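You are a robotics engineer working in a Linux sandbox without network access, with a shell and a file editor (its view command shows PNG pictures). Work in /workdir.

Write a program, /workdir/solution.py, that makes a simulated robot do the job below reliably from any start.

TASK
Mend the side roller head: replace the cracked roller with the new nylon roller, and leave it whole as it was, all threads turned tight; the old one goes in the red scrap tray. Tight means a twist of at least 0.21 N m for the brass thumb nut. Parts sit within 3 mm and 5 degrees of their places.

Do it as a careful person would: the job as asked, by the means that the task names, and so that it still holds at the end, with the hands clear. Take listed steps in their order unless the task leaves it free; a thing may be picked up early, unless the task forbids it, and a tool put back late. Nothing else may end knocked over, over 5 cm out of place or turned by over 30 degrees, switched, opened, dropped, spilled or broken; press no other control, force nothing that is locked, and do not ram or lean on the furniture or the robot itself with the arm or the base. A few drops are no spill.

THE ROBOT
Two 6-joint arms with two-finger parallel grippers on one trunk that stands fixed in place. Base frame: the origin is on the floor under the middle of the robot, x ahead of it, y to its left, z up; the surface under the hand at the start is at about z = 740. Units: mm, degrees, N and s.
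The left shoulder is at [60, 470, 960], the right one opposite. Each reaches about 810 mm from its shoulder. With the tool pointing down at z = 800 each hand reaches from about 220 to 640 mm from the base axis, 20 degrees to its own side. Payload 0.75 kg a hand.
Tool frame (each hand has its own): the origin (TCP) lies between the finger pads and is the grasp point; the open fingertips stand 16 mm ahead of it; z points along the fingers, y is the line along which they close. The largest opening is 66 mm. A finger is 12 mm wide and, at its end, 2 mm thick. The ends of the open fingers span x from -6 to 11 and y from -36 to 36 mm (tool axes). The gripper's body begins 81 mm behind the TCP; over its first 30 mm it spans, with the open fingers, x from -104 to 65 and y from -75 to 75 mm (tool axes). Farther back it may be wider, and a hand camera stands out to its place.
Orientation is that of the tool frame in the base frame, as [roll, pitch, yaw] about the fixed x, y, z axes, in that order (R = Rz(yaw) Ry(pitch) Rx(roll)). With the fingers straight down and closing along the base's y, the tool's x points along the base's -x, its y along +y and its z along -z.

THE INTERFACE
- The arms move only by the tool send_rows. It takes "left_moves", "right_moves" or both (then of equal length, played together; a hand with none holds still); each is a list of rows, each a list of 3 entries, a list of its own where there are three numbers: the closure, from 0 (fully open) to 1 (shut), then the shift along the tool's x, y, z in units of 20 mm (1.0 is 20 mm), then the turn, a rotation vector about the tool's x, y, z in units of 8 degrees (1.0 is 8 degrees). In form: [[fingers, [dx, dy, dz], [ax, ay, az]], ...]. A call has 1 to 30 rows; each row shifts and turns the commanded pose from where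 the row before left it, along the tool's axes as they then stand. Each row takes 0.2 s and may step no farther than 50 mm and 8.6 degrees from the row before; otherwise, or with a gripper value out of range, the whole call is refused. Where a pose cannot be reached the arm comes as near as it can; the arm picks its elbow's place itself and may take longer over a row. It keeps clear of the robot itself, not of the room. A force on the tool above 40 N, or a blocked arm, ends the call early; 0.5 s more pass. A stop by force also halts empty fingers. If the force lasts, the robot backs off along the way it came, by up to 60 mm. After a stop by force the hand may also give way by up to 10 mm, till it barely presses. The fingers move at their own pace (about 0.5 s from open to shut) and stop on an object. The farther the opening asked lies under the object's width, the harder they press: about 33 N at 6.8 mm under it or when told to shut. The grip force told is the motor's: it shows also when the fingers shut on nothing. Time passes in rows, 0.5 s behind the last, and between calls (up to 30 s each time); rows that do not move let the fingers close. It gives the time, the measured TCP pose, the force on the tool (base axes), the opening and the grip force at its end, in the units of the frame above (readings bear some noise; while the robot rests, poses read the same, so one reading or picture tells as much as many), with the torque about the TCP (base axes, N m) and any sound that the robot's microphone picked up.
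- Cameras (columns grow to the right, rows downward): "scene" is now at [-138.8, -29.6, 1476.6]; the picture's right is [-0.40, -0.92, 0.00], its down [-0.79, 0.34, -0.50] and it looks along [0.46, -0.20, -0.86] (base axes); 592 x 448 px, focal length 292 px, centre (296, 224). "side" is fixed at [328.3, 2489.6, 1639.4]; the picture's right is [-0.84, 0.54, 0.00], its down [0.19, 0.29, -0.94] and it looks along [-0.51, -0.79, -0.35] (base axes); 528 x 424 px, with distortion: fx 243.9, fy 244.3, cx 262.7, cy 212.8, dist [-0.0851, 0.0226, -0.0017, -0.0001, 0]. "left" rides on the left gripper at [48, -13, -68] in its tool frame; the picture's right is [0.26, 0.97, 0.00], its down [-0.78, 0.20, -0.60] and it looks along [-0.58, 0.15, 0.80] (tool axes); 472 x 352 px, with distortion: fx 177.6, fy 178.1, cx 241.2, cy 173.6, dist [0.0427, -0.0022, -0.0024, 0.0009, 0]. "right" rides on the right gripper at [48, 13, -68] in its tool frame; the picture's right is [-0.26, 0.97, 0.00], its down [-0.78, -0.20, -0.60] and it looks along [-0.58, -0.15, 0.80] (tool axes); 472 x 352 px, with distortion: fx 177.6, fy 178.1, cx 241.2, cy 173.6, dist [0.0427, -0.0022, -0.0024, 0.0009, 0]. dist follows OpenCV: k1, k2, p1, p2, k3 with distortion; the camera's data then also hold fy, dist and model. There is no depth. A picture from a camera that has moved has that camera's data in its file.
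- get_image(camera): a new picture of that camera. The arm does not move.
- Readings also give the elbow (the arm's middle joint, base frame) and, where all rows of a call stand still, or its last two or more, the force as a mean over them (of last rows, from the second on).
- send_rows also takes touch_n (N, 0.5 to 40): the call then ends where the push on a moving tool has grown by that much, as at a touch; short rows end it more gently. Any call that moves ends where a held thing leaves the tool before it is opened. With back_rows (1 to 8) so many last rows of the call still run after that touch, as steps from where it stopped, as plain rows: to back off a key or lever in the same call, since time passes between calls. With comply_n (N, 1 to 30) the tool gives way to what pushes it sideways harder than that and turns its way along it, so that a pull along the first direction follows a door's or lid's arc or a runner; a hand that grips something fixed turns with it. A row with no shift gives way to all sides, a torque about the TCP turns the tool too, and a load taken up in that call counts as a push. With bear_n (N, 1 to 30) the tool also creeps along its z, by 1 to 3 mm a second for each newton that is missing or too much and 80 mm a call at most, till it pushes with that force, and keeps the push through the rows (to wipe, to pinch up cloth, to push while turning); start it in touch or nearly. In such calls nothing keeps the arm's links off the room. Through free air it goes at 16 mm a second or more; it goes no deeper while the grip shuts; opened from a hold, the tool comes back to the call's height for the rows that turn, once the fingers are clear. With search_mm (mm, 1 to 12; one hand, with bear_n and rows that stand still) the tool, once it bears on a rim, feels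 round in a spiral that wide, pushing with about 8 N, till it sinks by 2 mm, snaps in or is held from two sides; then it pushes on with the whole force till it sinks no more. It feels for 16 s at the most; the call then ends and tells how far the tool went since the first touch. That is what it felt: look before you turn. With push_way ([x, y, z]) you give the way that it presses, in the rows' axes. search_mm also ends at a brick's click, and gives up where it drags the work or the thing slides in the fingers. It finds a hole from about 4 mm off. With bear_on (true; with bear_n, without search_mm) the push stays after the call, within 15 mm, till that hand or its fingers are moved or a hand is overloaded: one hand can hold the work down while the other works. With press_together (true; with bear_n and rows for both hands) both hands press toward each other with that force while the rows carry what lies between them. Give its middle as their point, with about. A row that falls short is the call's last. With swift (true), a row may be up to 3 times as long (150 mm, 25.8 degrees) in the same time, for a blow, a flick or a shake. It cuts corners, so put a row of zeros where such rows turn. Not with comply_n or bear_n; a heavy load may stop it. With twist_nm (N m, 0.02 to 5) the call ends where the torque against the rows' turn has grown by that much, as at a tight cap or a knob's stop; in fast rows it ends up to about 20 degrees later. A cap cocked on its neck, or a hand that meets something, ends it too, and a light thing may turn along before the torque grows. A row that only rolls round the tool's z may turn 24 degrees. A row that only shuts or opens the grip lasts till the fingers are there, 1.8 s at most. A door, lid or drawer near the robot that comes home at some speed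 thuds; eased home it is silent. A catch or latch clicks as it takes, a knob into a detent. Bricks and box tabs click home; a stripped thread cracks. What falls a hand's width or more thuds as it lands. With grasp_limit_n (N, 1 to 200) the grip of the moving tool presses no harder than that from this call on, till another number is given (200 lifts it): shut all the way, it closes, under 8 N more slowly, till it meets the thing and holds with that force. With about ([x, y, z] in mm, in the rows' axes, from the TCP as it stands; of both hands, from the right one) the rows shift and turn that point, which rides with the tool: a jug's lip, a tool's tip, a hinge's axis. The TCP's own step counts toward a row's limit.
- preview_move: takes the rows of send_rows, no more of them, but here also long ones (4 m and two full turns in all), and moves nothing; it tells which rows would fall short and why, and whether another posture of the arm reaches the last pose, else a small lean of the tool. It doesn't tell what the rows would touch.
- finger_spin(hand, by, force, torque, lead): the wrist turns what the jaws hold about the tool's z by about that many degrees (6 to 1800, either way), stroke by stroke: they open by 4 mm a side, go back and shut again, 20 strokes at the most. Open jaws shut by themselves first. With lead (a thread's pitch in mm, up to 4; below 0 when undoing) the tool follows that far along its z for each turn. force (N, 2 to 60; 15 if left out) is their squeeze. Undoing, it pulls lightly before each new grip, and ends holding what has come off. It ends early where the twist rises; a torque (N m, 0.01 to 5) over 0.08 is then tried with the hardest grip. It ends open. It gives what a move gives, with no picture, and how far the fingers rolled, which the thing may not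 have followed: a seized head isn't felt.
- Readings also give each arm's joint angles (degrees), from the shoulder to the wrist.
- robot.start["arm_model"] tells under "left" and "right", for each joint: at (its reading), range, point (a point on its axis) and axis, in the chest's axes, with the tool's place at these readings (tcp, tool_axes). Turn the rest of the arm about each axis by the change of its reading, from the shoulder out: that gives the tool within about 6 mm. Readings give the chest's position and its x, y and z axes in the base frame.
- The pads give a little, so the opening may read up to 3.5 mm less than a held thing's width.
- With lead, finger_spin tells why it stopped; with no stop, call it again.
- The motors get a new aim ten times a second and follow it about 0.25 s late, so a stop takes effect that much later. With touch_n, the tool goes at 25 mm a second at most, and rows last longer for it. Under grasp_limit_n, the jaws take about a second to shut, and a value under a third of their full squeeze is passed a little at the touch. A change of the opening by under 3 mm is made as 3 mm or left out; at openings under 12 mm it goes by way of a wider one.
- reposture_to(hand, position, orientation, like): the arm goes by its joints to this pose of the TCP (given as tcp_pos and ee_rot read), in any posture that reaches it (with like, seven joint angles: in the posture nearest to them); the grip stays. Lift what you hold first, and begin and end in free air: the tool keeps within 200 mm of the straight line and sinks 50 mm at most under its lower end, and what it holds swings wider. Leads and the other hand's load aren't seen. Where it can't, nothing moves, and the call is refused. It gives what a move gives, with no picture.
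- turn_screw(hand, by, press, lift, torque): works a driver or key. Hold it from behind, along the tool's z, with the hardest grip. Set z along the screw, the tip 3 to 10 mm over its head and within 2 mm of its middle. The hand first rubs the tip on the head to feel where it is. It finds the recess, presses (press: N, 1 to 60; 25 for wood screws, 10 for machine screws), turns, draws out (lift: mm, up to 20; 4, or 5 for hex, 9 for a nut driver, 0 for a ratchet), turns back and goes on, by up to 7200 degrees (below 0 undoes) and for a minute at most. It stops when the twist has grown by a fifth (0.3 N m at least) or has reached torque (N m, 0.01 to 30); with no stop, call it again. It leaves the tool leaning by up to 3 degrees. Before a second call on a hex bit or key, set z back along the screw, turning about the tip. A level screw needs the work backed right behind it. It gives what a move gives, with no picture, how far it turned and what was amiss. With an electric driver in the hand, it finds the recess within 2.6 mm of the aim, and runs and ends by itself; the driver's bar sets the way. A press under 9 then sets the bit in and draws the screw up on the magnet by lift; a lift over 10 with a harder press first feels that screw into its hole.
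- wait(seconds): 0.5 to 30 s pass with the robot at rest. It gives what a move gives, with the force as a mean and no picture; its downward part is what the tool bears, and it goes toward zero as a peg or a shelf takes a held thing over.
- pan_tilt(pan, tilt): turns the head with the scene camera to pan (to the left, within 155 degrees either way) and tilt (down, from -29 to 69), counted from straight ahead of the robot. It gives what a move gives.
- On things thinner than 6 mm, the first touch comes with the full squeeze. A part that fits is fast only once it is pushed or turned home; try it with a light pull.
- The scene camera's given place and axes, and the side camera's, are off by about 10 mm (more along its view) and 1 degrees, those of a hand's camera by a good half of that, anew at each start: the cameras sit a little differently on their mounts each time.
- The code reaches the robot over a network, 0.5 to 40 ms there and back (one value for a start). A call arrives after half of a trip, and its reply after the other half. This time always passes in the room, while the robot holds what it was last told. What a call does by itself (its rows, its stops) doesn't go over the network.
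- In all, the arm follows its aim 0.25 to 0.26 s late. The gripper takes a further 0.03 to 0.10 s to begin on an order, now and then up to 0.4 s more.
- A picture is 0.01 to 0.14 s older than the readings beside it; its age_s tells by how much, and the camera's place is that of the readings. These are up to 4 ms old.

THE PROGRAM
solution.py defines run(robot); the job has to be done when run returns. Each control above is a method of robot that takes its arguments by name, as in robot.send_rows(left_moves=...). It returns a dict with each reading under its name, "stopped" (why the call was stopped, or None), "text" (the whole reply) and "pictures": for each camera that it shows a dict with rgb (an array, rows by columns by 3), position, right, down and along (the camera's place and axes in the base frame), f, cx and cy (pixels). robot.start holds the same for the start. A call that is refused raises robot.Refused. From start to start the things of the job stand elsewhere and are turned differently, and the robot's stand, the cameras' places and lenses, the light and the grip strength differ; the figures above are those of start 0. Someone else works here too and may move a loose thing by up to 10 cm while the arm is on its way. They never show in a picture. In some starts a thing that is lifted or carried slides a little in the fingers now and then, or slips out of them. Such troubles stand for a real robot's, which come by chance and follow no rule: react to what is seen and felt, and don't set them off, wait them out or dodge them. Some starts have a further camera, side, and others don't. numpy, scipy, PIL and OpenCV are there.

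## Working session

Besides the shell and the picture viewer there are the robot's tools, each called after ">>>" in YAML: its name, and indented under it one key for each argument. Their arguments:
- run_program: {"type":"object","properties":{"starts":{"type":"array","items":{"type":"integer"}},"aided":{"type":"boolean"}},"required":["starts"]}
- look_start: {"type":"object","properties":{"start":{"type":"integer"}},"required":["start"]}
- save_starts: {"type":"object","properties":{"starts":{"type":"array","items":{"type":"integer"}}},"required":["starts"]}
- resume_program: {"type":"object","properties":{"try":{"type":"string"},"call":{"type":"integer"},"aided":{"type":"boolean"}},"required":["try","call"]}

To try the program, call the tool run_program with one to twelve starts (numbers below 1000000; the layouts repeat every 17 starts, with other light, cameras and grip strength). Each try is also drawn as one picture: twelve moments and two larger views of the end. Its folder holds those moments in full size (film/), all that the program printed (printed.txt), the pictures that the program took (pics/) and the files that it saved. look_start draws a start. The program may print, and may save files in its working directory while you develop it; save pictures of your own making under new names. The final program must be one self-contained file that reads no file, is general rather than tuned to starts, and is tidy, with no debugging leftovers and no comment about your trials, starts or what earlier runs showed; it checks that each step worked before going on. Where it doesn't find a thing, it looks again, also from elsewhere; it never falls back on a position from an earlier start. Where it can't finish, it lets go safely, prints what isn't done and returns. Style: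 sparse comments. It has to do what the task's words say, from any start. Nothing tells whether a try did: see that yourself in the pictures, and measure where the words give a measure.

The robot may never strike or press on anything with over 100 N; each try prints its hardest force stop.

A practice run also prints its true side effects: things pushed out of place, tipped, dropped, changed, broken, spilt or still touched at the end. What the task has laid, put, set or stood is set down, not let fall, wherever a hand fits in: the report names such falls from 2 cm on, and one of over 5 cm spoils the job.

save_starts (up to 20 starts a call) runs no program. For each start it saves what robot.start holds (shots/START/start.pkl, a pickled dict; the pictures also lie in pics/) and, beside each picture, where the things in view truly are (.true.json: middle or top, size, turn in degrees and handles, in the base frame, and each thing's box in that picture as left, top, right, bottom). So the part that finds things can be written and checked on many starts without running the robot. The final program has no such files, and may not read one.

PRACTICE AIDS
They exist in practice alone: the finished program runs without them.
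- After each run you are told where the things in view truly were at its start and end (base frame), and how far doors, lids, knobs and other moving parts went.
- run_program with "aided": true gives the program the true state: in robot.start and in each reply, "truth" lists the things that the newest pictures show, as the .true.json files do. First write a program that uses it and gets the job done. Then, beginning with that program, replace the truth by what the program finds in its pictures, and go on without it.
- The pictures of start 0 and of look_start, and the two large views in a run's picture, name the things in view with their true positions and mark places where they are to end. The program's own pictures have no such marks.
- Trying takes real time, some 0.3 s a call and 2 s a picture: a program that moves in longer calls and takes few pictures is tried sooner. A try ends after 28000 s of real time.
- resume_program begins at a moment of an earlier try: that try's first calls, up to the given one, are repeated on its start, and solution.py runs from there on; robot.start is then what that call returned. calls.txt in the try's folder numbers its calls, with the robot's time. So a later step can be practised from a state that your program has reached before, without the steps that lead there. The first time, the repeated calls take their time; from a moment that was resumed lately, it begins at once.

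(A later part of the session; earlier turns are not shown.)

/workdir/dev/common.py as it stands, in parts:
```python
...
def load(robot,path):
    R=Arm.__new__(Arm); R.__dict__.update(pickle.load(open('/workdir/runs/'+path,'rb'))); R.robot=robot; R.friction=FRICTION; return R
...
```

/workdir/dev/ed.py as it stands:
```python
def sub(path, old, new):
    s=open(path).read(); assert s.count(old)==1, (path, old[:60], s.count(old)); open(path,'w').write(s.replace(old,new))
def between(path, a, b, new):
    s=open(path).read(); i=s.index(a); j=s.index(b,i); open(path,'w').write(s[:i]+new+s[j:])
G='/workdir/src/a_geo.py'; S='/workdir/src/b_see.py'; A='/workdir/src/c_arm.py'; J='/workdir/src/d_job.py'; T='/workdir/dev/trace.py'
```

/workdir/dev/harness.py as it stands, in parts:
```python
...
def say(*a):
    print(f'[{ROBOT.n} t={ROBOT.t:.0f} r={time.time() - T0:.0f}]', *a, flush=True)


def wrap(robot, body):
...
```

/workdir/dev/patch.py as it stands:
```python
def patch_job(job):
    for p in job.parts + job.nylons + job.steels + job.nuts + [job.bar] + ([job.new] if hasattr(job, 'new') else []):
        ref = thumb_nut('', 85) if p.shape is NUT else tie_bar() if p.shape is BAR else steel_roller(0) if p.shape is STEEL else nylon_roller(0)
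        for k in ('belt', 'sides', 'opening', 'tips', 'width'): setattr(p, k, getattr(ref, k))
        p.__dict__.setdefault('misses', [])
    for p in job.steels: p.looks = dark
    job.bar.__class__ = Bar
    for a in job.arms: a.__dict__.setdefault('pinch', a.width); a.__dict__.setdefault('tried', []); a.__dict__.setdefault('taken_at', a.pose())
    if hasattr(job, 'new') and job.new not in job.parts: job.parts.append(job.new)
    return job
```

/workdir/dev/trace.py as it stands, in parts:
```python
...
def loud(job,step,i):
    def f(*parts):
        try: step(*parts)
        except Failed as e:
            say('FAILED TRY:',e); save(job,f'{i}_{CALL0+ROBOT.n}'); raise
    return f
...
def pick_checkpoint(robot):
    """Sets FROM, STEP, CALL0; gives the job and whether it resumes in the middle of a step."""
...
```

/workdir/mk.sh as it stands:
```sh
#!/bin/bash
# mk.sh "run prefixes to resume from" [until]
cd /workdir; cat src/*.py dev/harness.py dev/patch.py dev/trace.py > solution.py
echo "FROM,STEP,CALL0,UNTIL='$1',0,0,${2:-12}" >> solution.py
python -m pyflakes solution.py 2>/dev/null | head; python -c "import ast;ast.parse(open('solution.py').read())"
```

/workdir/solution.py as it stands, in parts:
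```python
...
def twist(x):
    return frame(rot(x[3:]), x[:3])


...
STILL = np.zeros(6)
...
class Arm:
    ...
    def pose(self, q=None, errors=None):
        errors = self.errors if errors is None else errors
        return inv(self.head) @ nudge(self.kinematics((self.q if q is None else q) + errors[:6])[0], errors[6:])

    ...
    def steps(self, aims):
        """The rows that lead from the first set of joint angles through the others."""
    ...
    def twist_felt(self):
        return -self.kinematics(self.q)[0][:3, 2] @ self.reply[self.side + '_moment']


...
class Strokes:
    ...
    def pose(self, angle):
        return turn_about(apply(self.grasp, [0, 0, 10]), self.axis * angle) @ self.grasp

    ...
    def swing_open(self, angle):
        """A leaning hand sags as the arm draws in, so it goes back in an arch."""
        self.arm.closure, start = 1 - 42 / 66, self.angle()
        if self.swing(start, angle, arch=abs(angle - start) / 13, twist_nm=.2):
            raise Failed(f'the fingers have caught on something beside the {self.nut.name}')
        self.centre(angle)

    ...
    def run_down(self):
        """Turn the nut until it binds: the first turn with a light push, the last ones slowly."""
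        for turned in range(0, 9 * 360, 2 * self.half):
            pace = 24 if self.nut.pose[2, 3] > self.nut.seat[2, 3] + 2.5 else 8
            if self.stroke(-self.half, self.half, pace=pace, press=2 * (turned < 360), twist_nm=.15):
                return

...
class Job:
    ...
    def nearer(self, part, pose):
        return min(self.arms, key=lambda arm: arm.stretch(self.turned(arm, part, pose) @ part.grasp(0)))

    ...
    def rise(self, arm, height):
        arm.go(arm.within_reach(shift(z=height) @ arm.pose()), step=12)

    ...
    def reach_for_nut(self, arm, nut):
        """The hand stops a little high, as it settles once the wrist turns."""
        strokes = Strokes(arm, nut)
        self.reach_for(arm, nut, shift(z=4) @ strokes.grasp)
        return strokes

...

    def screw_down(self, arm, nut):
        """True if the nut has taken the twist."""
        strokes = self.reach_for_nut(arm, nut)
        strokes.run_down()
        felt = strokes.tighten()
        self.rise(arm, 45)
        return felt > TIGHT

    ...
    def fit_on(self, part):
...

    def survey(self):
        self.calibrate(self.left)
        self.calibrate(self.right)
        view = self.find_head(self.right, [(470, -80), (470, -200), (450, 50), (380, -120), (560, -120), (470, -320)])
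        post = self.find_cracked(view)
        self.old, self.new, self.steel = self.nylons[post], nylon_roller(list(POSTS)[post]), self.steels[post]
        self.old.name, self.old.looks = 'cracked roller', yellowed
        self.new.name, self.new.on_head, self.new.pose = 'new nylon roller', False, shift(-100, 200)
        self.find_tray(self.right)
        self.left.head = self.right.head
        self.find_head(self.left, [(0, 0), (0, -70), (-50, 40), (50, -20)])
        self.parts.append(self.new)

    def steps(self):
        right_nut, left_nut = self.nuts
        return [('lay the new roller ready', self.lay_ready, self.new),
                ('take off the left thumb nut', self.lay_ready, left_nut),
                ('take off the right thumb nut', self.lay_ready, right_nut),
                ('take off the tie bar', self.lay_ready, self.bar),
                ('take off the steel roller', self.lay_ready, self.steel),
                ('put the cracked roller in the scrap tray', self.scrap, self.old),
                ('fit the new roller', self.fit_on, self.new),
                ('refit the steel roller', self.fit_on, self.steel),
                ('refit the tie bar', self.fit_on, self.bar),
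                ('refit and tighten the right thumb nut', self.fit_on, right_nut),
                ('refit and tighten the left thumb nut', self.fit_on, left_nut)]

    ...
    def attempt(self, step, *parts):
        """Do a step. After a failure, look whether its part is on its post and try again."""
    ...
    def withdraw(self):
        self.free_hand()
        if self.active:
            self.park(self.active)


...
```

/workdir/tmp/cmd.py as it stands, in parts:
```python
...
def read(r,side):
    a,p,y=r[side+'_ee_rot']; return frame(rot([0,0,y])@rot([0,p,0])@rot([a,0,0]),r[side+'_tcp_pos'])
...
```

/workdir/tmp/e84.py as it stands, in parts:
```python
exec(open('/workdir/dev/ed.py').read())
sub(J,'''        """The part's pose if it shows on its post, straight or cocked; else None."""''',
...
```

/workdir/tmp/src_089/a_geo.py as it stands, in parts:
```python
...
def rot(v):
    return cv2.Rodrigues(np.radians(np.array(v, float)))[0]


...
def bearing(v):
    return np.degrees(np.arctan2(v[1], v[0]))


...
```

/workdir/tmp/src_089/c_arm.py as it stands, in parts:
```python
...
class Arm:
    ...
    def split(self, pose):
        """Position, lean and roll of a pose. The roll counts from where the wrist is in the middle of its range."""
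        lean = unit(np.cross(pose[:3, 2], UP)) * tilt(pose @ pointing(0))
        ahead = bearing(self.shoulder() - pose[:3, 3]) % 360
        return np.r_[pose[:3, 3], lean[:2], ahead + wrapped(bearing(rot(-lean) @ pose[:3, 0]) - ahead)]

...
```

```bash
cd /workdir; cat > dev/tw.py <<'E'
import sys,pickle,re,glob,numpy as np
sys.path.insert(0,'/workdir'); 
exec(open('/workdir/src/a_geo.py').read())
def felt(r,side):
    a,p,y=r[side+'_ee_rot']; R=rot([0,0,y])@rot([0,p,0])@rot([a,0,0]); return -R[:,2]@r[side+'_moment'],bearing(R[:,0])
for d in sys.argv[1:]:
  for d in sorted(glob.glob('/workdir/runs/'+d)):
    L=pickle.load(open(d+'/log.pkl','rb')); out=open(d+'/out.txt').read().splitlines()
    for i,l in enumerate(out):
        if re.search(r'\] +tighten',l):
            n=int(l[1:].split()[0]); prev=[int(x[1:].split()[0]) for x in out[:i] if ' stroke ' in x]
            s=''
            for k in range(prev[-2]-2,n+1):
                name,kw,r=L[k]
                if name!='send_rows': continue
                side=next(x for x in kw if x.endswith('_moves'))[:-6]; f,yaw=felt(r,side)
                t=r.get('truth') or []; t=t if isinstance(t,list) else t['things']
                ny=[a['yaw'] for a in t if 'brass' in a['name'] and a['centre'][2]>840 and np.hypot(*(np.array(a['centre'])-r[side+'_tcp_pos'])[:2])<50]
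                s+=f" {'*' if r[side+'_width']<33 else ''}{f:.2f}@{yaw%360:.0f}"+(f'/{ny[0]:.0f}' if ny else '')
            print(d[-12:],side[0],s)
E
python dev/tw.py '086*' '089*'; python - <<'E'
import pickle
L=pickle.load(open('/workdir/runs/086_start177/log.pkl','rb'))
t=L[-8][2].get('truth'); t=t if isinstance(t,list) else t['things']
print([a for a in t if 'brass' in a['name']][:1]); print(L[-12][2]['text'][:900])
E
```

```text
086_start177 r  *-0.03@124/-138 -0.03@124/-138 0.00@124/-138 0.02@247/-138 *0.09@240/-143 *0.18@236/-143 *0.25@233/-145 *0.35@230/-147 *0.43@226/-149 0.00@214/-149
086_start177 l  0.01@104/28 -0.02@104/28 0.01@104/28 0.02@163/28 0.04@163/28 0.01@163/28 *0.28@157/24 *0.34@153/21 *0.43@150/19 -0.04@130/19 -0.00@130/19 0.03@130/19
089_start186 r  *0.02@150 *-0.15@126 -0.01@127 0.01@246 *0.24@240 *0.16@235 *0.19@232 *0.31@229 *0.40@225 0.02@214 0.01@213
089_start186 l  0.01@179 *-0.17@165 0.01@165 0.03@166 *0.30@160 *0.28@157 *0.40@153 -0.02@132 0.02@132 0.01@132 0.02@132
089_start187 r  *-0.22@125 0.01@127 -0.01@127 0.00@254 0.06@254 *0.18@248 *0.27@244 *0.36@241 *0.44@237 0.00@222
089_start187 l  *-0.23@34 -0.03@36 0.01@36 -0.00@167 *0.19@161 *0.15@157 *0.28@153 *0.38@150 *0.44@146 -0.01@134
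089_start188 r  *0.03@154 *-0.27@131 -0.00@133 -0.00@250 *0.53@246 *0.53@242 -0.00@217 0.02@217
089_start188 l  *-0.17@83 0.02@84 -0.01@84 -0.03@159 -0.01@159 *0.25@153 *0.12@148 *0.16@144 *0.26@141 *0.32@138 *0.38@134 -0.02@126 -0.02@126
089_start189 r  *-0.30@118 0.05@120 -0.04@120 -0.01@242 *0.39@237 *0.45@234 0.02@209
089_start189 r  *-0.11@262 -0.00@263 0.01@263 0.04@256 0.01@256 -0.00@256 *0.35@250 *0.36@246 *0.35@242 *0.24@238 *0.21@233 *0.01@228 *0.19@225 *0.36@222 *0.42@219 0.03@223 0.02@223
089_start190 r  *-0.16@124 -0.03@125 -0.03@125 -0.01@246 0.01@246 *0.20@240 *0.15@236 *0.26@232 *0.34@229 *0.42@225 0.02@213
089_start190 l  -0.01@294 *-0.25@73 0.01@74 -0.00@164 *0.38@159 *0.48@155 -0.03@132 -0.01@131
089_start191 r  *0.05@158 *-0.20@115 -0.03@117 -0.01@254 *0.35@248 *0.19@244 *0.17@239 *0.10@235 *0.32@232 *0.43@229 0.01@221 0.02@221
089_start191 l  *-0.18@30 -0.00@31 -0.02@31 0.02@161 *0.13@155 *0.08@150 *0.28@148 *0.35@144 *0.40@140 0.01@129
089_start192 r  *-0.30@91 0.01@94 0.01@94 -0.04@232 *0.33@227 *0.24@222 *0.17@218 *0.17@214 *0.29@211 *0.48@208 0.00@199
089_start192 r  *-0.31@101 -0.03@103 -0.00@103 0.03@248 *0.50@245 *0.51@240 -0.02@216
089_start193 r  *-0.06@113 -0.00@114 -0.03@114 0.03@249 *0.28@243 *0.38@240 -0.05@216 0.04@216
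089_start193 l  *-0.16@68 -0.04@69 -0.02@69 -0.01@160 0.03@160 *0.35@155 *0.38@151 *0.38@147 0.01@128
089_start194 r  *0.05@151 *-0.09@127 0.01@127 0.02@247 *0.23@241 *0.08@236 *0.23@232 *0.34@229 *0.43@226 0.02@214
089_start194 l  *-0.06@172 0.01@173 -0.02@172 -0.03@163 -0.00@163 0.03@163 -0.02@163 *0.28@157 *0.31@153 *0.30@149 *0.20@145 *0.14@140 *0.05@136 *0.23@133 *0.39@130 -0.03@130 -0.02@130
089_start195 r  *-0.22@109 -0.04@111 -0.01@111 -0.03@252 *0.45@248 *0.37@244 *0.35@240 *0.22@235 *0.17@231 *0.14@226 *0.30@223 *0.43@220 0.02@220
089_start195 l  *-0.23@36 0.04@37 0.02@37 -0.03@164 *0.24@158 *0.29@154 *0.34@151 *0.49@147 0.03@132
089_start196 r  *-0.07@107 0.01@108 -0.03@108 0.00@251 *0.26@246 *0.36@242 *0.47@239 0.02@220
089_start196 l  *0.05@67 *-0.23@33 -0.04@35 -0.01@163 *0.14@156 *0.24@153 *0.33@150 *0.38@146 -0.02@130
089_start197 r  *-0.26@124 0.00@126 0.04@126 -0.02@249 *0.46@244 *0.43@240 0.01@217
089_start197 l  *0.08@61 *-0.23@35 -0.01@36 0.02@158 *0.48@153 *0.49@149 -0.02@125 -0.01@124
[{'name': 'brass thumb nut', 'centre': [500.0, 15.0, 853.0], 'size': [30.0, 30.0, 16.0], 'yaw': 19.0, 'tilt': 0, 'foot_top_z': [845.0, 861.0]}]
time_s: 1287.3
left_tcp_pos: [498.8, 14.2, 873.2]
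left_ee_rot: [179.8, 20.9, 149.9]
left_ft_force: [3.5, -5.7, 4.0]
left_moment: [0.09, 0.06, 0.48]
left_width: 28.4
left_gripper_force: 32.6
left_joint angles: [48.1, 50.2, 0.0, 48.8, -7.4, 61.4, 20.4]
left_elbow: [239.1, 270.0, 1106.0]
right_tcp_pos: [251.3, -355.0, 1001.1]
right_ee_rot: [179.6, -0.2, -147.3]
right_ft_force: [-0.4, -0.6, 0.2]
right_moment: [0.01, -0.01, -0.01]
right_width: 42.2
right_gripper_force: 0.2
right_joint angles: [30.6, -24.6, 0.0, 125.5, 0.4, 79.3, -2.2]
right_elbow: [-1.2, -506.2, 1258.0]
left joints allow a turn about the tool's z of: [190.0, -150.0]
chest position: [-0.2, 0.0, 960.3]
chest axes: [[1.0, 0.0, 0.0001], [0.0, 1.0, 0.0], [-0.0001, 0.0, 1.0]]
```

```bash
cd /workdir; python - <<'E'
L=[l.split() for l in open('runs/090_start199/calls.txt')]
t=[float(l[1]) for l in L]
print(' '.join(f"{l[0]}:{'IMG' if 'image' in l[3] else round(b-a,1)}" for l,a,b in zip(L[1:],t,t[1:]) if 295<int(l[0])))
E
ls runs/090_start199/pics | grep png | tail -22 | tr '\n' ' '; cat runs/090_start199/pics/$(ls runs/090_start199/pics | grep json | tail -1) | head -c 600
```

```text
296:1.0 297:IMG 298:1.0 299:1.1 300:0.9 301:1.0 302:0.9 303:1.7 304:1.1 305:1.5 306:1.3 307:1.0 308:IMG 309:1.4 310:IMG 311:0.8 312:0.9 313:0.9 314:1.0 315:0.9 316:0.9 317:2.3 318:3.7 319:3.8 320:3.9 321:3.5 322:0.9 323:3.7 324:3.8 325:0.9 326:3.7 327:3.7 328:1.0 329:3.7 330:3.7 331:6.7 332:2.9 333:3.8 334:6.7 335:1.6 336:1.1 337:1.9 338:1.2 339:0.9 340:0.9 341:1.3 342:2.1 343:IMG 344:3.1 345:3.4 346:IMG 347:3.0 348:1.0 349:IMG 350:1.2 351:1.5 352:1.7 353:1.3 354:IMG 355:3.6 356:IMG 357:1.2 358:IMG 359:1.0 360:1.0 361:0.9 362:0.9 363:1.2 364:1.4 365:1.1 366:1.5 367:1.5 368:0.9 369:IMG 370:1.4 371:IMG 372:1.0 373:1.0 374:1.0 375:0.9 376:2.1 377:0.9 378:3.8 379:3.5 380:0.9 381:4.1 382:3.7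 383:1.0 384:5.3 385:3.7 386:0.9 387:4.2 388:3.7 389:0.9 390:0.9 391:4.5 392:3.8 393:9.9 394:3.0 395:3.7 396:6.7 397:3.1 398:3.7 399:0.9 400:4.0 401:1.1 402:1.0 403:1.0 404:0.9 405:1.1 406:0.9 407:1.0 408:0.9 409:0.9 410:0.9 411:1.6 412:1.6 413:1.9 414:IMG 415:1.3 416:1.1 417:0.7 418:1.2 419:3.7
295_right.png 299_right.png 304_right.png 306_right.png 308_right.png 323_right.png 325_right.png 328_right.png 333_right.png 335_right.png 337_right.png 349_right.png 351_right.png 387_right.png 390_left.png 393_left.png 398_left.png 400_left.png 402_left.png 414_left.png 416_left.png 461_left.png {"position": [342.3, 110.4, 965.0], "right": [0.6468, 0.7503, -0.137], "down": [0.2884, -0.0744, 0.9546], "along": [0.7059, -0.657, -0.2645], "f": 177.6, "cx": 241.2, "cy": 173.6, "fy": 178.1, "dist": [0.0427, -0.0022, -0.0024, 0.0009, 0], "model": "radial", "age_s": 0.136}
```

```bash
cd /workdir; cat > dev/t199.py <<'E'


def run(robot):
    def tell(name,r):
        a,p,y=r['right_ee_rot']; R=rot([0,0,y])@rot([0,p,0])@rot([a,0,0])
        t=r.get('truth') or []; t=t if isinstance(t,list) else t['things']
        print(name,'felt %.2f'%(-R[:,2]@r['right_moment']),'hand %.1f'%(bearing(R[:,0])%360),r['right_tcp_pos'],'w',r['right_width'],'F',r['right_ft_force'],'M',r['right_moment'],[(a['yaw'],a['centre'][2]) for a in t if 'brass' in a['name'] and a['centre'][2]>840])
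    tell('start',robot.start)
    def rows(c,*angles): return robot.send_rows(right_moves=[[c,[0,0,0],[0,0,a/8]] for a in angles])
    shut,opened=1-18/66,1-42/66
    tell('shut+8',rows(shut,0,8))
    for i in range(2): tell('step',rows(shut,4,0))
    tell('hold',rows(shut,0,0,0))
    tell('open',rows(opened,0))
    tell('shut',rows(shut,0))
    for i in range(10): tell('step',rows(shut,4,0))
    tell('open',rows(opened,0))
E
cat src/a_geo.py dev/t199.py > solution.py
```

```text
(no output)
```

>>> resume_program:
  try: "090_start199"
  call: 337
  aided: true

```text
start 199: the program ran to its end; ended at 605 s after 17 calls; force stops 0; side effects: none; picture: runs/095_start199/film.png
truly, at the start (base frame, mm): nylon roller middle [450.0, 15.0, 784.0], turned -90.0 degrees; steel roller middle [450.0, 15.0, 818.0], turned -90.0 degrees; nylon roller middle [338.0, 94.0, 760.0], turned -35.0 degrees; steel roller middle [450.0, -70.0, 818.0], turned -90.0 degrees; nylon roller middle [450.0, -155.0, 784.0], turned -90.0 degrees; steel roller middle [450.0, -155.0, 818.0], turned -90.0 degrees; tie bar middle [450.0, -70.0, 839.0], turned -90.0 degrees; brass thumb nut middle [450.0, 15.0, 853.0], turned -90.0 degrees; brass thumb nut middle [450.0, -155.0, 853.0], turned -90.0 degrees; cracked roller middle [450.0, -70.0, 784.0], turned -90.0 degrees; former scrap top [465.0, -345.0, 744.0], turned -90.0 degrees; hose spigot middle [433.0, 336.0, 765.0], turned -90.0 degrees; red scrap tray middle [465.0, -345.0, 755.0], turned -90.0 degrees; roller leaflet middle [710.0, -37.0, 873.0], turned -71.0 degrees; black thumb nut middle [510.0, 336.0, 756.0], turned 90.0 degrees; vent cap middle [573.0, 336.0, 757.0], turned 90.0 degrees
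truly, at the end (base frame, mm): nylon roller middle [450.0, 15.0, 784.0], turned -90.0 degrees; steel roller middle [450.0, 15.0, 818.0], turned -90.0 degrees; nylon roller middle [450.0, -70.0, 784.0], turned -54.0 degrees; steel roller middle [450.0, -70.0, 818.0], turned -63.0 degrees; nylon roller middle [450.0, -155.0, 784.0], turned -90.0 degrees; steel roller middle [450.0, -155.0, 818.0], turned -90.0 degrees; tie bar middle [451.0, -69.0, 839.0], turned -90.0 degrees; brass thumb nut middle [340.0, 189.0, 748.0], turned 159.0 degrees; brass thumb nut middle [450.0, -155.0, 853.0], turned -169.0 degrees; cracked roller middle [465.0, -345.0, 764.0], turned -119.0 degrees; former scrap top [465.0, -345.0, 744.0], turned -90.0 degrees; red scrap tray middle [465.0, -345.0, 755.0], turned -90.0 degrees; roller leaflet middle [710.0, -37.0, 873.0], turned -71.0 degrees; hose spigot middle [433.0, 336.0, 765.0], turned -90.0 degrees; drain plug middle [443.0, 408.0, 765.0], turned -90.0 degrees; black thumb nut middle [510.0, 336.0, 756.0], turned 90.0 degrees
start felt -0.00 hand 244.0 [448.4, -152.5, 869.1] w 42.1 F [-0.3, -0.6, -0.7] M [0.0, 0.04, 0.0] [(-161.0, 853.0)]
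shut+8 felt 0.33 hand 238.7 [448.7, -152.7, 869.1] w 28.3 F [0.6, -0.9, 0.5] M [-0.06, -0.02, 0.33] [(-162.0, 853.0)]
step felt 0.39 hand 235.0 [448.8, -152.7, 869.1] w 28.3 F [-1.3, -1.1, 0.1] M [0.06, -0.06, 0.39] [(-164.0, 853.0)]
step felt 0.44 hand 231.3 [448.8, -152.7, 869.1] w 28.3 F [-1.5, -2.4, 0.3] M [0.06, -0.03, 0.44] [(-166.0, 853.0)]
hold felt 0.43 hand 231.0 [448.8, -152.7, 869.1] w 28.3 F [-1.8, -1.9, -0.7] M [0.16, -0.02, 0.43] [(-167.0, 853.0)]
open felt 0.01 hand 228.4 [448.8, -152.6, 869.1] w 42.1 F [0.9, -0.3, 1.0] M [-0.06, 0.09, 0.01] [(-167.0, 853.0)]
shut felt 0.08 hand 228.6 [448.9, -152.7, 869.1] w 28.3 F [-0.1, -0.2, 0.7] M [-0.01, -0.02, 0.08] [(-167.0, 853.0)]
step felt 0.50 hand 227.9 [448.8, -152.8, 869.1] w 28.3 F [-0.4, -3.0, 0.2] M [0.02, -0.09, 0.5] [(-167.0, 853.0)]
step felt 0.47 hand 223.7 [448.2, -153.6, 869.1] w 28.6 F [-2.4, -3.6, 0.7] M [0.13, 0.0, 0.47] [(-167.0, 853.0)]
step felt 0.46 hand 219.4 [447.6, -153.9, 869.0] w 28.8 F [-4.6, -4.6, 2.4] M [0.13, 0.09, 0.46] [(-168.0, 853.0)]
step felt 0.29 hand 214.5 [446.8, -154.4, 868.7] w 28.4 F [-6.4, -5.4, 5.2] M [-0.01, 0.02, 0.29] [(-168.0, 853.0)]
step felt 0.29 hand 210.6 [445.5, -154.4, 869.0] w 28.1 F [-7.2, -6.6, 3.8] M [0.05, 0.0, 0.29] [(-168.0, 853.0)]
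step felt 0.43 hand 207.4 [445.1, -154.6, 868.9] w 27.9 F [-8.1, -7.1, 6.9] M [0.19, 0.15, 0.42] [(-169.0, 853.0)]
step felt 0.51 hand 204.2 [444.4, -154.9, 868.9] w 27.9 F [-6.8, -6.1, 9.0] M [-0.05, 0.22, 0.51] [(-169.0, 853.0)]
step felt 0.28 hand 198.3 [443.1, -155.1, 868.9] w 27.5 F [-10.0, -7.9, 7.8] M [0.29, 0.29, 0.27] [(-169.0, 853.0)]
step felt 0.18 hand 193.8 [441.8, -154.9, 869.0] w 26.5 F [-12.5, -10.1, 11.8] M [0.1, 0.14, 0.18] [(-169.0, 853.0)]
step felt 0.13 hand 189.7 [440.8, -154.4, 869.0] w 25.6 F [-13.1, -10.3, 7.9] M [0.19, 0.12, 0.12] [(-169.0, 853.0)]
open felt -0.03 hand 188.5 [445.4, -153.1, 869.3] w 41.6 F [-3.3, -1.3, -0.1] M [-0.04, 0.09, -0.03] [(-169.0, 853.0)]
```

```bash
cd /workdir; cp tmp/solution_089.py solution.py
```

```text
(no output)
```

```bash
cd /workdir; cat > dev/torque2.py <<'E'


def nut_yaw(arm):
    r=arm.reply; t=r.get('truth') or []; t=t if isinstance(t,list) else t['things']
    return next((a['yaw'] for a in t if 'brass' in a['name'] and np.hypot(*(np.array(a['centre'])-r[arm.side+'_tcp_pos'])[:2])<50),np.nan)
def probe_nut(job,nut,limit=.42):
    arm=job.nearer(nut,nut.seat); s=job.reach_for_nut(arm,nut)
    s.swing_open(-30); out=f'PROBE {nut.name} {arm.side} rolls={s.rolls} open/{nut_yaw(arm):.0f}'
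    arm.closure=1-18/66; arm.rows([STILL]); out+=f' shut {arm.twist_felt():.2f}/{nut_yaw(arm):.0f}'
    for i in range(12):
        arm.rows([np.r_[0,0,0,-3*arm.pose()[2,:3]],STILL]); tw=arm.twist_felt()
        out+=f' {tw:.2f}/{nut_yaw(arm):.0f}'
        if tw>limit: break
    s.swing_open(0); job.rise(arm,45); say(out)
def probe(robot):
    job,_=pick_checkpoint(robot)
    for nut in job.nuts*2: probe_nut(job,nut)
    job.withdraw()
def run(robot): wrap(robot,probe)
E
./mk.sh "089" 12; cat dev/torque2.py >> solution.py; grep -o "checkpoint 12 call [0-9]*" runs/089*/out.txt
```

```text
runs/089_start186/out.txt:checkpoint 12 call 469
runs/089_start187/out.txt:checkpoint 12 call 395
runs/089_start188/out.txt:checkpoint 12 call 407
runs/089_start189/out.txt:checkpoint 12 call 443
runs/089_start190/out.txt:checkpoint 12 call 389
runs/089_start191/out.txt:checkpoint 12 call 389
runs/089_start192/out.txt:checkpoint 12 call 376
runs/089_start193/out.txt:checkpoint 12 call 406
runs/089_start194/out.txt:checkpoint 12 call 469
runs/089_start195/out.txt:checkpoint 12 call 371
runs/089_start196/out.txt:checkpoint 12 call 402
runs/089_start197/out.txt:checkpoint 12 call 398
```

>>> resume_program:
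  try: "089_start190"
  call: 389
  aided: true

```text
start 190: the program ran to its end; ended at 843 s after 92 calls; force stops 0; side effects: none; picture: runs/096_start190/film.png
truly, at the start (base frame, mm): nylon roller middle [450.0, 15.0, 784.0], turned -90.0 degrees; steel roller middle [450.0, 15.0, 818.0], turned -90.0 degrees; nylon roller middle [286.0, 33.0, 760.0], turned 145.0 degrees; steel roller middle [450.0, -70.0, 818.0], turned -90.0 degrees; nylon roller middle [450.0, -155.0, 784.0], turned -90.0 degrees; steel roller middle [450.0, -155.0, 818.0], turned -90.0 degrees; tie bar middle [450.0, -70.0, 839.0], turned -90.0 degrees; brass thumb nut middle [450.0, 15.0, 853.0], turned -90.0 degrees; brass thumb nut middle [450.0, -155.0, 853.0], turned -90.0 degrees; cracked roller middle [450.0, -70.0, 784.0], turned -90.0 degrees; former scrap top [465.0, -345.0, 744.0], turned -90.0 degrees; red scrap tray middle [465.0, -345.0, 755.0], turned -90.0 degrees
truly, at the end (base frame, mm): nylon roller middle [450.0, 15.0, 784.0], turned -90.0 degrees; steel roller middle [450.0, 15.0, 818.0], turned -90.0 degrees; nylon roller middle [450.0, -70.0, 784.0], turned 129.0 degrees; steel roller middle [450.0, -70.0, 818.0], turned -118.0 degrees; nylon roller middle [450.0, -155.0, 784.0], turned -90.0 degrees; steel roller middle [450.0, -155.0, 818.0], turned -90.0 degrees; tie bar middle [451.0, -70.0, 839.0], turned -90.0 degrees; brass thumb nut middle [450.0, 15.0, 853.0], turned 168.0 degrees; brass thumb nut middle [450.0, -155.0, 853.0], turned 175.0 degrees; cracked roller middle [469.0, -345.0, 764.0], turned -118.0 degrees; former scrap top [465.0, -345.0, 744.0], turned -90.0 degrees; hose spigot middle [433.0, 336.0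, 765.0], turned -90.0 degrees; drain plug middle [443.0, 408.0, 765.0], turned -90.0 degrees; red scrap tray middle [465.0, -345.0, 755.0], turned -90.0 degrees; black thumb nut middle [510.0, 336.0, 756.0], turned 90.0 degrees; black thumb nut middle [510.0, 408.0, 756.0], turned 90.0 degrees
```

>>> resume_program:
  try: "089_start188"
  call: 407
  aided: true

```text
start 188: the program ran to its end; ended at 853 s after 90 calls; force stops 0; side effects: none; picture: runs/097_start188/film.png
truly, at the start (base frame, mm): nylon roller middle [450.0, 15.0, 784.0], turned -90.0 degrees; steel roller middle [450.0, 15.0, 818.0], turned -90.0 degrees; nylon roller middle [576.0, 161.0, 760.0], turned 5.0 degrees; steel roller middle [450.0, -70.0, 818.0], turned -90.0 degrees; nylon roller middle [450.0, -155.0, 784.0], turned -90.0 degrees; steel roller middle [450.0, -155.0, 818.0], turned -90.0 degrees; tie bar middle [450.0, -70.0, 839.0], turned -90.0 degrees; brass thumb nut middle [450.0, 15.0, 853.0], turned -90.0 degrees; brass thumb nut middle [450.0, -155.0, 853.0], turned -90.0 degrees; cracked roller middle [450.0, -70.0, 784.0], turned -90.0 degrees; former scrap top [465.0, -345.0, 744.0], turned -90.0 degrees; red scrap tray middle [465.0, -345.0, 755.0], turned -90.0 degrees; hose spigot middle [433.0, 336.0, 765.0], turned -90.0 degrees
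truly, at the end (base frame, mm): nylon roller middle [450.0, 15.0, 784.0], turned -90.0 degrees; steel roller middle [450.0, 15.0, 818.0], turned -90.0 degrees; nylon roller middle [450.0, -70.0, 784.0], turned -58.0 degrees; steel roller middle [450.0, -70.0, 818.0], turned -60.0 degrees; nylon roller middle [450.0, -155.0, 784.0], turned -90.0 degrees; steel roller middle [450.0, -155.0, 818.0], turned -90.0 degrees; tie bar middle [451.0, -69.0, 839.0], turned -90.0 degrees; brass thumb nut middle [450.0, 15.0, 853.0], turned -179.0 degrees; brass thumb nut middle [450.0, -155.0, 853.0], turned -163.0 degrees; cracked roller middle [466.0, -344.0, 764.0], turned -118.0 degrees; former scrap top [465.0, -345.0, 744.0], turned -90.0 degrees; red scrap tray middle [465.0, -345.0, 755.0], turned -90.0 degrees; vent cap middle [573.0, 336.0, 757.0], turned 90.0 degrees
```

>>> resume_program:
  try: "089_start193"
  call: 406
  aided: true

```text
start 193: the program ran to its end; ended at 933 s after 95 calls; force stops 0; side effects: none; picture: runs/098_start193/film.png
truly, at the start (base frame, mm): nylon roller middle [450.0, 15.0, 784.0], turned -90.0 degrees; steel roller middle [450.0, 15.0, 818.0], turned -90.0 degrees; nylon roller middle [617.0, 103.0, 760.0], turned 130.0 degrees; nylon roller middle [450.0, -155.0, 784.0], turned -90.0 degrees; steel roller middle [450.0, -155.0, 818.0], turned -90.0 degrees; tie bar middle [450.0, -70.0, 839.0], turned -90.0 degrees; brass thumb nut middle [450.0, 15.0, 853.0], turned -90.0 degrees; brass thumb nut middle [450.0, -155.0, 853.0], turned -90.0 degrees; cracked roller middle [450.0, -70.0, 784.0], turned -90.0 degrees; former scrap top [465.0, -345.0, 744.0], turned -90.0 degrees; hose spigot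 middle [433.0, 336.0, 765.0], turned -90.0 degrees; red scrap tray middle [465.0, -345.0, 755.0], turned -90.0 degrees
truly, at the end (base frame, mm): nylon roller middle [450.0, 15.0, 784.0], turned -90.0 degrees; steel roller middle [450.0, 15.0, 818.0], turned -90.0 degrees; nylon roller middle [450.0, -70.0, 784.0], turned 62.0 degrees; steel roller middle [450.0, -69.0, 818.0], turned -60.0 degrees; nylon roller middle [450.0, -155.0, 784.0], turned -90.0 degrees; steel roller middle [450.0, -155.0, 818.0], turned -90.0 degrees; tie bar middle [451.0, -69.0, 839.0], turned -90.0 degrees; brass thumb nut middle [450.0, 15.0, 853.0], turned 166.0 degrees; brass thumb nut middle [450.0, -155.0, 853.0], turned 162.0 degrees; cracked roller middle [466.0, -344.0, 764.0], turned -118.0 degrees; former scrap top [465.0, -345.0, 744.0], turned -90.0 degrees; hose spigot middle [433.0, 336.0, 765.0], turned -90.0 degrees; red scrap tray middle [465.0, -345.0, 755.0], turned -90.0 degrees
```

```bash
cd /workdir; cp tmp/solution_089.py solution.py; grep -H "PROBE\|Error" runs/09[6-8]*/out.txt | cut -c6-220
```

```text
096_start190/out.txt:[27 t=762 r=523] PROBE right thumb nut right rolls=True open/-175 shut -0.02/-175 0.20/-176 0.27/-178 0.33/179 0.35/178 0.26/178 0.22/178 0.19/178 0.15/178 0.22/178 0.43/177
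096_start190/out.txt:[48 t=788 r=542] PROBE left thumb nut left rolls=True open/170 shut -0.05/170 0.04/170 0.17/170 0.35/170 0.48/169
096_start190/out.txt:[66 t=810 r=556] PROBE right thumb nut right rolls=True open/177 shut 0.08/177 0.41/177 0.45/175
096_start190/out.txt:[87 t=835 r=574] PROBE left thumb nut left rolls=True open/169 shut 0.01/169 0.07/169 0.15/169 0.28/169 0.41/169 0.46/168
097_start188/out.txt:[20 t=769 r=483] PROBE right thumb nut right rolls=True open/-156 shut -0.02/-156 0.28/-157 0.33/-158 0.42/-160 0.45/-161
097_start188/out.txt:[47 t=799 r=504] PROBE left thumb nut left rolls=True open/-177 shut -0.04/-177 0.37/-177 0.40/-178 0.35/-178 0.31/-179 0.20/-179 0.07/-179 0.11/-179 0.24/-179 0.31/-179 0.43/-179
097_start188/out.txt:[67 t=823 r=519] PROBE right thumb nut right rolls=True open/-161 shut -0.03/-161 0.07/-161 0.22/-162 0.34/-162 0.45/-163
097_start188/out.txt:[85 t=845 r=531] PROBE left thumb nut left rolls=True open/-179 shut 0.02/-179 0.45/-179
098_start193/out.txt:[24 t=844 r=541] PROBE right thumb nut right rolls=True open/174 shut -0.01/174 0.26/173 0.29/170 0.31/168 0.35/167 0.41/165 0.48/163
098_start193/out.txt:[45 t=870 r=558] PROBE left thumb nut left rolls=True open/168 shut -0.07/168 0.17/167 0.07/167 0.20/167 0.37/167 0.48/167
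098_start193/out.txt:[67 t=896 r=576] PROBE right thumb nut right rolls=True open/163 shut -0.04/163 0.22/163 0.15/163 0.13/163 0.16/163 0.38/163 0.44/162
098_start193/out.txt:[90 t=924 r=595] PROBE left thumb nut left rolls=True open/167 shut -0.03/167 0.17/167 0.10/167 0.18/167 0.31/167 0.46/166
```

```bash
cd /workdir; python - <<'E'
exec(open('/workdir/dev/ed.py').read())
sub(J,'''    def steps(self):
        right_nut''','''    def steps(self):
        """Tightening the second nut slackens the first, so the nuts are gone over twice."""
        right_nut''')
sub(J,'''                ('refit and tighten the left thumb nut', self.fit_on, left_nut)]''','''                ('refit and tighten the left thumb nut', self.fit_on, left_nut),
                ('retighten the right thumb nut', self.fit_on, right_nut),
                ('retighten the left thumb nut', self.fit_on, left_nut)]''')
sub('dev/torque2.py','''    for nut in job.nuts*2: probe_nut(job,nut)''','''    for name,step,part in job.steps()[11:]: say('=====',name); job.attempt(loud(job,step,12),part)
    for nut in job.nuts: probe_nut(job,nut)''')
sub('mk.sh','${2:-12}','${2:-14}')
E
./mk.sh "089" 14; cat dev/torque2.py >> solution.py
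```

```text
(no output)
```

>>> resume_program:
  try: "089_start190"
  call: 389
  aided: true

```text
start 190: the program ran to its end; ended at 852 s after 94 calls; force stops 0; side effects: none; picture: runs/099_start190/film.png
truly, at the start (base frame, mm): nylon roller middle [450.0, 15.0, 784.0], turned -90.0 degrees; steel roller middle [450.0, 15.0, 818.0], turned -90.0 degrees; nylon roller middle [286.0, 33.0, 760.0], turned 145.0 degrees; steel roller middle [450.0, -70.0, 818.0], turned -90.0 degrees; nylon roller middle [450.0, -155.0, 784.0], turned -90.0 degrees; steel roller middle [450.0, -155.0, 818.0], turned -90.0 degrees; tie bar middle [450.0, -70.0, 839.0], turned -90.0 degrees; brass thumb nut middle [450.0, 15.0, 853.0], turned -90.0 degrees; brass thumb nut middle [450.0, -155.0, 853.0], turned -90.0 degrees; cracked roller middle [450.0, -70.0, 784.0], turned -90.0 degrees; former scrap top [465.0, -345.0, 744.0], turned -90.0 degrees; red scrap tray middle [465.0, -345.0, 755.0], turned -90.0 degrees
truly, at the end (base frame, mm): nylon roller middle [450.0, 15.0, 784.0], turned -90.0 degrees; steel roller middle [450.0, 15.0, 818.0], turned -90.0 degrees; nylon roller middle [450.0, -70.0, 784.0], turned 129.0 degrees; steel roller middle [450.0, -70.0, 818.0], turned -118.0 degrees; nylon roller middle [450.0, -155.0, 784.0], turned -90.0 degrees; steel roller middle [450.0, -155.0, 818.0], turned -90.0 degrees; tie bar middle [451.0, -70.0, 839.0], turned -90.0 degrees; brass thumb nut middle [450.0, 15.0, 853.0], turned 169.0 degrees; brass thumb nut middle [450.0, -155.0, 853.0], turned 174.0 degrees; cracked roller middle [469.0, -345.0, 764.0], turned -118.0 degrees; former scrap top [465.0, -345.0, 744.0],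 turned -90.0 degrees; hose spigot middle [433.0, 336.0, 765.0], turned -90.0 degrees; drain plug middle [443.0, 408.0, 765.0], turned -90.0 degrees; red scrap tray middle [465.0, -345.0, 755.0], turned -90.0 degrees; black thumb nut middle [510.0, 336.0, 756.0], turned 90.0 degrees; black thumb nut middle [510.0, 408.0, 756.0], turned 90.0 degrees
```

>>> resume_program:
  try: "089_start193"
  call: 406
  aided: true

```text
start 193: the program ran to its end; ended at 942 s after 100 calls; force stops 0; side effects: none; picture: runs/100_start193/film.png
truly, at the start (base frame, mm): nylon roller middle [450.0, 15.0, 784.0], turned -90.0 degrees; steel roller middle [450.0, 15.0, 818.0], turned -90.0 degrees; nylon roller middle [617.0, 103.0, 760.0], turned 130.0 degrees; nylon roller middle [450.0, -155.0, 784.0], turned -90.0 degrees; steel roller middle [450.0, -155.0, 818.0], turned -90.0 degrees; tie bar middle [450.0, -70.0, 839.0], turned -90.0 degrees; brass thumb nut middle [450.0, 15.0, 853.0], turned -90.0 degrees; brass thumb nut middle [450.0, -155.0, 853.0], turned -90.0 degrees; cracked roller middle [450.0, -70.0, 784.0], turned -90.0 degrees; former scrap top [465.0, -345.0, 744.0], turned -90.0 degrees; hose spigot middle [433.0, 336.0, 765.0], turned -90.0 degrees; red scrap tray middle [465.0, -345.0, 755.0], turned -90.0 degrees
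truly, at the end (base frame, mm): nylon roller middle [450.0, 15.0, 784.0], turned -90.0 degrees; steel roller middle [450.0, 15.0, 818.0], turned -90.0 degrees; nylon roller middle [450.0, -70.0, 784.0], turned 62.0 degrees; steel roller middle [450.0, -69.0, 818.0], turned -60.0 degrees; nylon roller middle [450.0, -155.0, 784.0], turned -90.0 degrees; steel roller middle [450.0, -155.0, 818.0], turned -90.0 degrees; tie bar middle [451.0, -69.0, 839.0], turned -90.0 degrees; brass thumb nut middle [450.0, 15.0, 853.0], turned 165.0 degrees; brass thumb nut middle [450.0, -155.0, 853.0], turned 163.0 degrees; cracked roller middle [466.0, -344.0, 764.0], turned -118.0 degrees; former scrap top [465.0, -345.0, 744.0], turned -90.0 degrees; hose spigot middle [433.0, 336.0, 765.0], turned -90.0 degrees; red scrap tray middle [465.0, -345.0, 755.0], turned -90.0 degrees
```

```bash
cd /workdir; cat src/*.py > solution.py; grep -h "PROBE\|Error\|stroke\|tighten\|FAILED" runs/099*/out.txt runs/100*/out.txt | cut -c1-200; python dev/tw.py '099*' '100*'
```

```text
[0 t=732 r=0] ===== retighten the right thumb nut
[15 t=752 r=11]  stroke -160 160 -> True tcp[ -0.  -85.4 129.6] w42.2 F[0.8, 0.7, 0.5] tw-0.03
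[17 t=755 r=13]   stroke -30 -22 -> False tcp[ -0.2 -85.5 129.6] w28.2 F[-0.4, -1.9, 1.0] tw0.48
[19 t=757 r=15]  tighten -> 0.40 tcp[  0.2 -85.8 129.7] w41.8 F[-0.8, -0.6, 0.1] tw0.01
[22 t=761 r=17] ===== retighten the left thumb nut
[39 t=783 r=29]  stroke -160 160 -> True tcp[ -2.2  85.4 131. ] w41.5 F[-4.3, 4.8, -0.2] tw0.05
[42 t=788 r=32]   stroke -30 -22 -> False tcp[ -1.8  85.8 130.9] w28.2 F[-1.4, 2.0, 0.0] tw0.42
[44 t=790 r=34]  tighten -> 0.46 tcp[ -0.9  85.4 129.8] w42.2 F[1.2, -2.7, 1.8] tw0.02
[66 t=816 r=50] PROBE right thumb nut right rolls=True open/174 shut 0.01/174 0.35/174 0.49/174
[89 t=843 r=68] PROBE left thumb nut left rolls=True open/170 shut 0.02/170 -0.04/170 0.18/170 0.33/169 0.44/169
[0 t=817 r=0] ===== retighten the right thumb nut
[16 t=838 r=12]  stroke -160 160 -> True tcp[ -0.3 -84.9 132. ] w42.1 F[-0.2, 0.6, 1.0] tw-0.05
[19 t=842 r=14]   stroke -30 -22 -> False tcp[ -0.1 -84.2 131.8] w28.4 F[0.1, -0.8, 5.2] tw0.26
[23 t=846 r=18]  tighten -> 0.43 tcp[  0.8 -83.6 131.7] w42.5 F[0.9, 1.8, 0.8] tw0.01
[26 t=849 r=20] ===== retighten the left thumb nut
[42 t=871 r=33]  stroke -160 160 -> True tcp[  0.1  86.1 128.2] w42.1 F[2.7, -2.8, 1.0] tw0.00
[44 t=874 r=34]   stroke -30 -22 -> False tcp[  0.1  85.9 128.9] w28.4 F[-2.7, 3.7, 0.8] tw0.17
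[47 t=878 r=38]  tighten -> 0.52 tcp[ -1.7  85.8 128.5] w42.5 F[0.6, -0.6, -0.1] tw0.04
[72 t=907 r=58] PROBE right thumb nut right rolls=True open/164 shut -0.03/164 0.20/164 0.08/164 0.16/164 0.29/164 0.37/164 0.48/163
[95 t=934 r=75] PROBE left thumb nut left rolls=True open/166 shut 0.05/166 0.23/166 0.15/166 0.17/166 0.23/166 0.42/166 0.53/166
099_start190 r  0.00@16/-175 *-0.27@11/179 -0.03@14/179 -0.03@247/179 *0.48@242/175 *0.40@237/174 0.01@213/174
099_start190 l  *-0.21@292/176 0.01@294/176 0.05@294/176 -0.00@165/176 0.02@165/176 *0.42@159/172 *0.46@156/170 0.02@132/170
100_start193 r  -0.01@19/174 *-0.08@16/178 -0.05@16/178 -0.04@250/178 0.02@249/178 *0.26@243/171 *0.32@239/167 *0.43@236/164 -0.01@216/164 0.01@216/164
100_start193 l  *-0.31@288/168 -0.01@288/168 0.00@290/168 0.01@161/168 *0.17@154/168 *0.30@151/167 *0.52@148/166 0.04@127/166
```

```bash
cd /workdir; python - <<'E'
exec(open('/workdir/dev/ed.py').read())
sub(J,'''    def screw_down(self, arm, nut):
        """True if the nut has taken the twist."""
        strokes = self.reach_for_nut(arm, nut)
        strokes.run_down()
''','''    def screw_down(self, arm, nut, seated=False):
        """True if the nut has taken the twist."""
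        strokes = self.reach_for_nut(arm, nut)
        if not seated:
            strokes.run_down()
''')
sub(J,'''    def survey(self):
''','''    def retighten(self, nut):
        """Tightening the second nut slackens the first, so both are gone over once more."""
        if not (nut.on_head and self.screw_down(self.nearer(nut, nut.seat), nut, seated=True)):
            self.fit_on(nut)

    def survey(self):
''')
sub(J,'''        """Tightening the second nut slackens the first, so the nuts are gone over twice."""
''','')
sub(J,"('retighten the right thumb nut', self.fit_on, right_nut)","('retighten the right thumb nut', self.retighten, right_nut)")
sub(J,"('retighten the left thumb nut', self.fit_on, left_nut)","('retighten the left thumb nut', self.retighten, left_nut)")
sub('dev/tw.py',"prev[-2]-2","prev[-1]-1")
E
./mk.sh "089" 14; cat dev/torque2.py >> solution.py
```

```text
(no output)
```

>>> resume_program:
  try: "089_start193"
  call: 406
  aided: true

```text
start 193: the program ran to its end; ended at 931 s after 91 calls; force stops 0; side effects: none; picture: runs/101_start193/film.png
truly, at the start (base frame, mm): nylon roller middle [450.0, 15.0, 784.0], turned -90.0 degrees; steel roller middle [450.0, 15.0, 818.0], turned -90.0 degrees; nylon roller middle [617.0, 103.0, 760.0], turned 130.0 degrees; nylon roller middle [450.0, -155.0, 784.0], turned -90.0 degrees; steel roller middle [450.0, -155.0, 818.0], turned -90.0 degrees; tie bar middle [450.0, -70.0, 839.0], turned -90.0 degrees; brass thumb nut middle [450.0, 15.0, 853.0], turned -90.0 degrees; brass thumb nut middle [450.0, -155.0, 853.0], turned -90.0 degrees; cracked roller middle [450.0, -70.0, 784.0], turned -90.0 degrees; former scrap top [465.0, -345.0, 744.0], turned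 -90.0 degrees; hose spigot middle [433.0, 336.0, 765.0], turned -90.0 degrees; red scrap tray middle [465.0, -345.0, 755.0], turned -90.0 degrees
truly, at the end (base frame, mm): nylon roller middle [450.0, 15.0, 784.0], turned -90.0 degrees; steel roller middle [450.0, 15.0, 818.0], turned -90.0 degrees; nylon roller middle [450.0, -70.0, 784.0], turned 62.0 degrees; steel roller middle [450.0, -69.0, 818.0], turned -60.0 degrees; nylon roller middle [450.0, -155.0, 784.0], turned -90.0 degrees; steel roller middle [450.0, -155.0, 818.0], turned -90.0 degrees; tie bar middle [451.0, -69.0, 839.0], turned -90.0 degrees; brass thumb nut middle [450.0, 15.0, 853.0], turned 166.0 degrees; brass thumb nut middle [450.0, -155.0, 853.0], turned 163.0 degrees; cracked roller middle [466.0, -344.0, 764.0], turned -118.0 degrees; former scrap top [465.0, -345.0, 744.0], turned -90.0 degrees; hose spigot middle [433.0, 336.0, 765.0], turned -90.0 degrees; red scrap tray middle [465.0, -345.0, 755.0], turned -90.0 degrees
```

>>> resume_program:
  try: "089_start186"
  call: 469
  aided: true

```text
start 186: the program ran to its end; ended at 1062 s after 88 calls; force stops 0; side effects: none; picture: runs/102_start186/film.png
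truly, at the start (base frame, mm): nylon roller middle [500.0, 15.0, 784.0], turned -90.0 degrees; steel roller middle [500.0, 15.0, 818.0], turned -90.0 degrees; nylon roller middle [541.0, 160.0, 760.0], turned 70.0 degrees; steel roller middle [500.0, -70.0, 818.0], turned -90.0 degrees; nylon roller middle [500.0, -155.0, 784.0], turned -90.0 degrees; steel roller middle [500.0, -155.0, 818.0], turned -90.0 degrees; tie bar middle [500.0, -70.0, 839.0], turned -90.0 degrees; brass thumb nut middle [500.0, 15.0, 853.0], turned -90.0 degrees; brass thumb nut middle [500.0, -155.0, 853.0], turned -90.0 degrees; cracked roller middle [500.0, -70.0, 784.0], turned -90.0 degrees; former scrap top [515.0, -345.0, 744.0], turned -90.0 degrees; red scrap tray middle [515.0, -345.0, 755.0], turned -90.0 degrees
truly, at the end (base frame, mm): nylon roller middle [500.0, 15.0, 784.0], turned -90.0 degrees; steel roller middle [500.0, 15.0, 818.0], turned -90.0 degrees; nylon roller middle [500.0, -70.0, 784.0], turned 28.0 degrees; steel roller middle [500.0, -70.0, 818.0], turned -92.0 degrees; nylon roller middle [500.0, -155.0, 784.0], turned -90.0 degrees; steel roller middle [500.0, -155.0, 818.0], turned -90.0 degrees; tie bar middle [500.0, -69.0, 839.0], turned -90.0 degrees; brass thumb nut middle [500.0, 15.0, 853.0], turned 19.0 degrees; brass thumb nut middle [500.0, -155.0, 853.0], turned -157.0 degrees; cracked roller middle [516.0, -344.0, 764.0], turned -118.0 degrees; former scrap top [515.0, -345.0, 744.0], turned -90.0 degrees; red scrap tray middle [515.0, -345.0, 755.0], turned -90.0 degrees
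```

>>> resume_program:
  try: "089_start189"
  call: 443
  aided: true

```text
start 189: the program ran to its end; ended at 991 s after 84 calls; force stops 0; side effects: none; picture: runs/103_start189/film.png
truly, at the start (base frame, mm): nylon roller middle [500.0, -35.0, 784.0], turned -90.0 degrees; steel roller middle [500.0, -35.0, 818.0], turned -90.0 degrees; nylon roller middle [403.0, 45.0, 760.0], turned -115.0 degrees; steel roller middle [500.0, -120.0, 818.0], turned -90.0 degrees; nylon roller middle [500.0, -205.0, 784.0], turned -90.0 degrees; tie bar middle [500.0, -120.0, 839.0], turned -90.0 degrees; brass thumb nut middle [500.0, -35.0, 853.0], turned -90.0 degrees; cracked roller middle [500.0, -120.0, 784.0], turned -90.0 degrees; former scrap top [515.0, -395.0, 744.0], turned -90.0 degrees; red scrap tray middle [515.0, -395.0, 755.0], turned -90.0 degrees; leaf basket middle [485.0, 825.0, 776.0], turned 90.0 degrees; filter lid middle [640.0, 590.0, 803.0], turned -90.0 degrees; coarse screen middle [615.0, 808.0, 784.0], turned -90.0 degrees; drain plug middle [493.0, 358.0, 765.0], turned -90.0 degrees; weir plate middle [615.0, 850.0, 784.0], turned -90.0 degrees; fine screen middle [615.0, 892.0, 784.0], turned -90.0 degrees
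truly, at the end (base frame, mm): nylon roller middle [500.0, -35.0, 784.0], turned -90.0 degrees; steel roller middle [500.0, -35.0, 818.0], turned -90.0 degrees; nylon roller middle [500.0, -120.0, 784.0], turned -132.0 degrees; steel roller middle [500.0, -120.0, 818.0], turned -96.0 degrees; nylon roller middle [500.0, -205.0, 784.0], turned -90.0 degrees; steel roller middle [500.0, -205.0, 818.0], turned -90.0 degrees; tie bar middle [501.0, -119.0, 839.0], turned -90.0 degrees; brass thumb nut middle [500.0, -35.0, 853.0], turned 144.0 degrees; brass thumb nut middle [500.0, -205.0, 853.0], turned 123.0 degrees; cracked roller middle [513.0, -393.0, 764.0], turned -123.0 degrees; former scrap top [515.0, -395.0, 744.0], turned -90.0 degrees; drain plug middle [493.0, 358.0, 765.0], turned -90.0 degrees; hose spigot middle [483.0, 286.0, 765.0], turned -90.0 degrees; red scrap tray middle [515.0, -395.0, 755.0], turned -90.0 degrees; black thumb nut middle [560.0, 358.0, 756.0], turned 90.0 degrees; black thumb nut middle [560.0, 286.0, 756.0], turned 90.0 degrees
```

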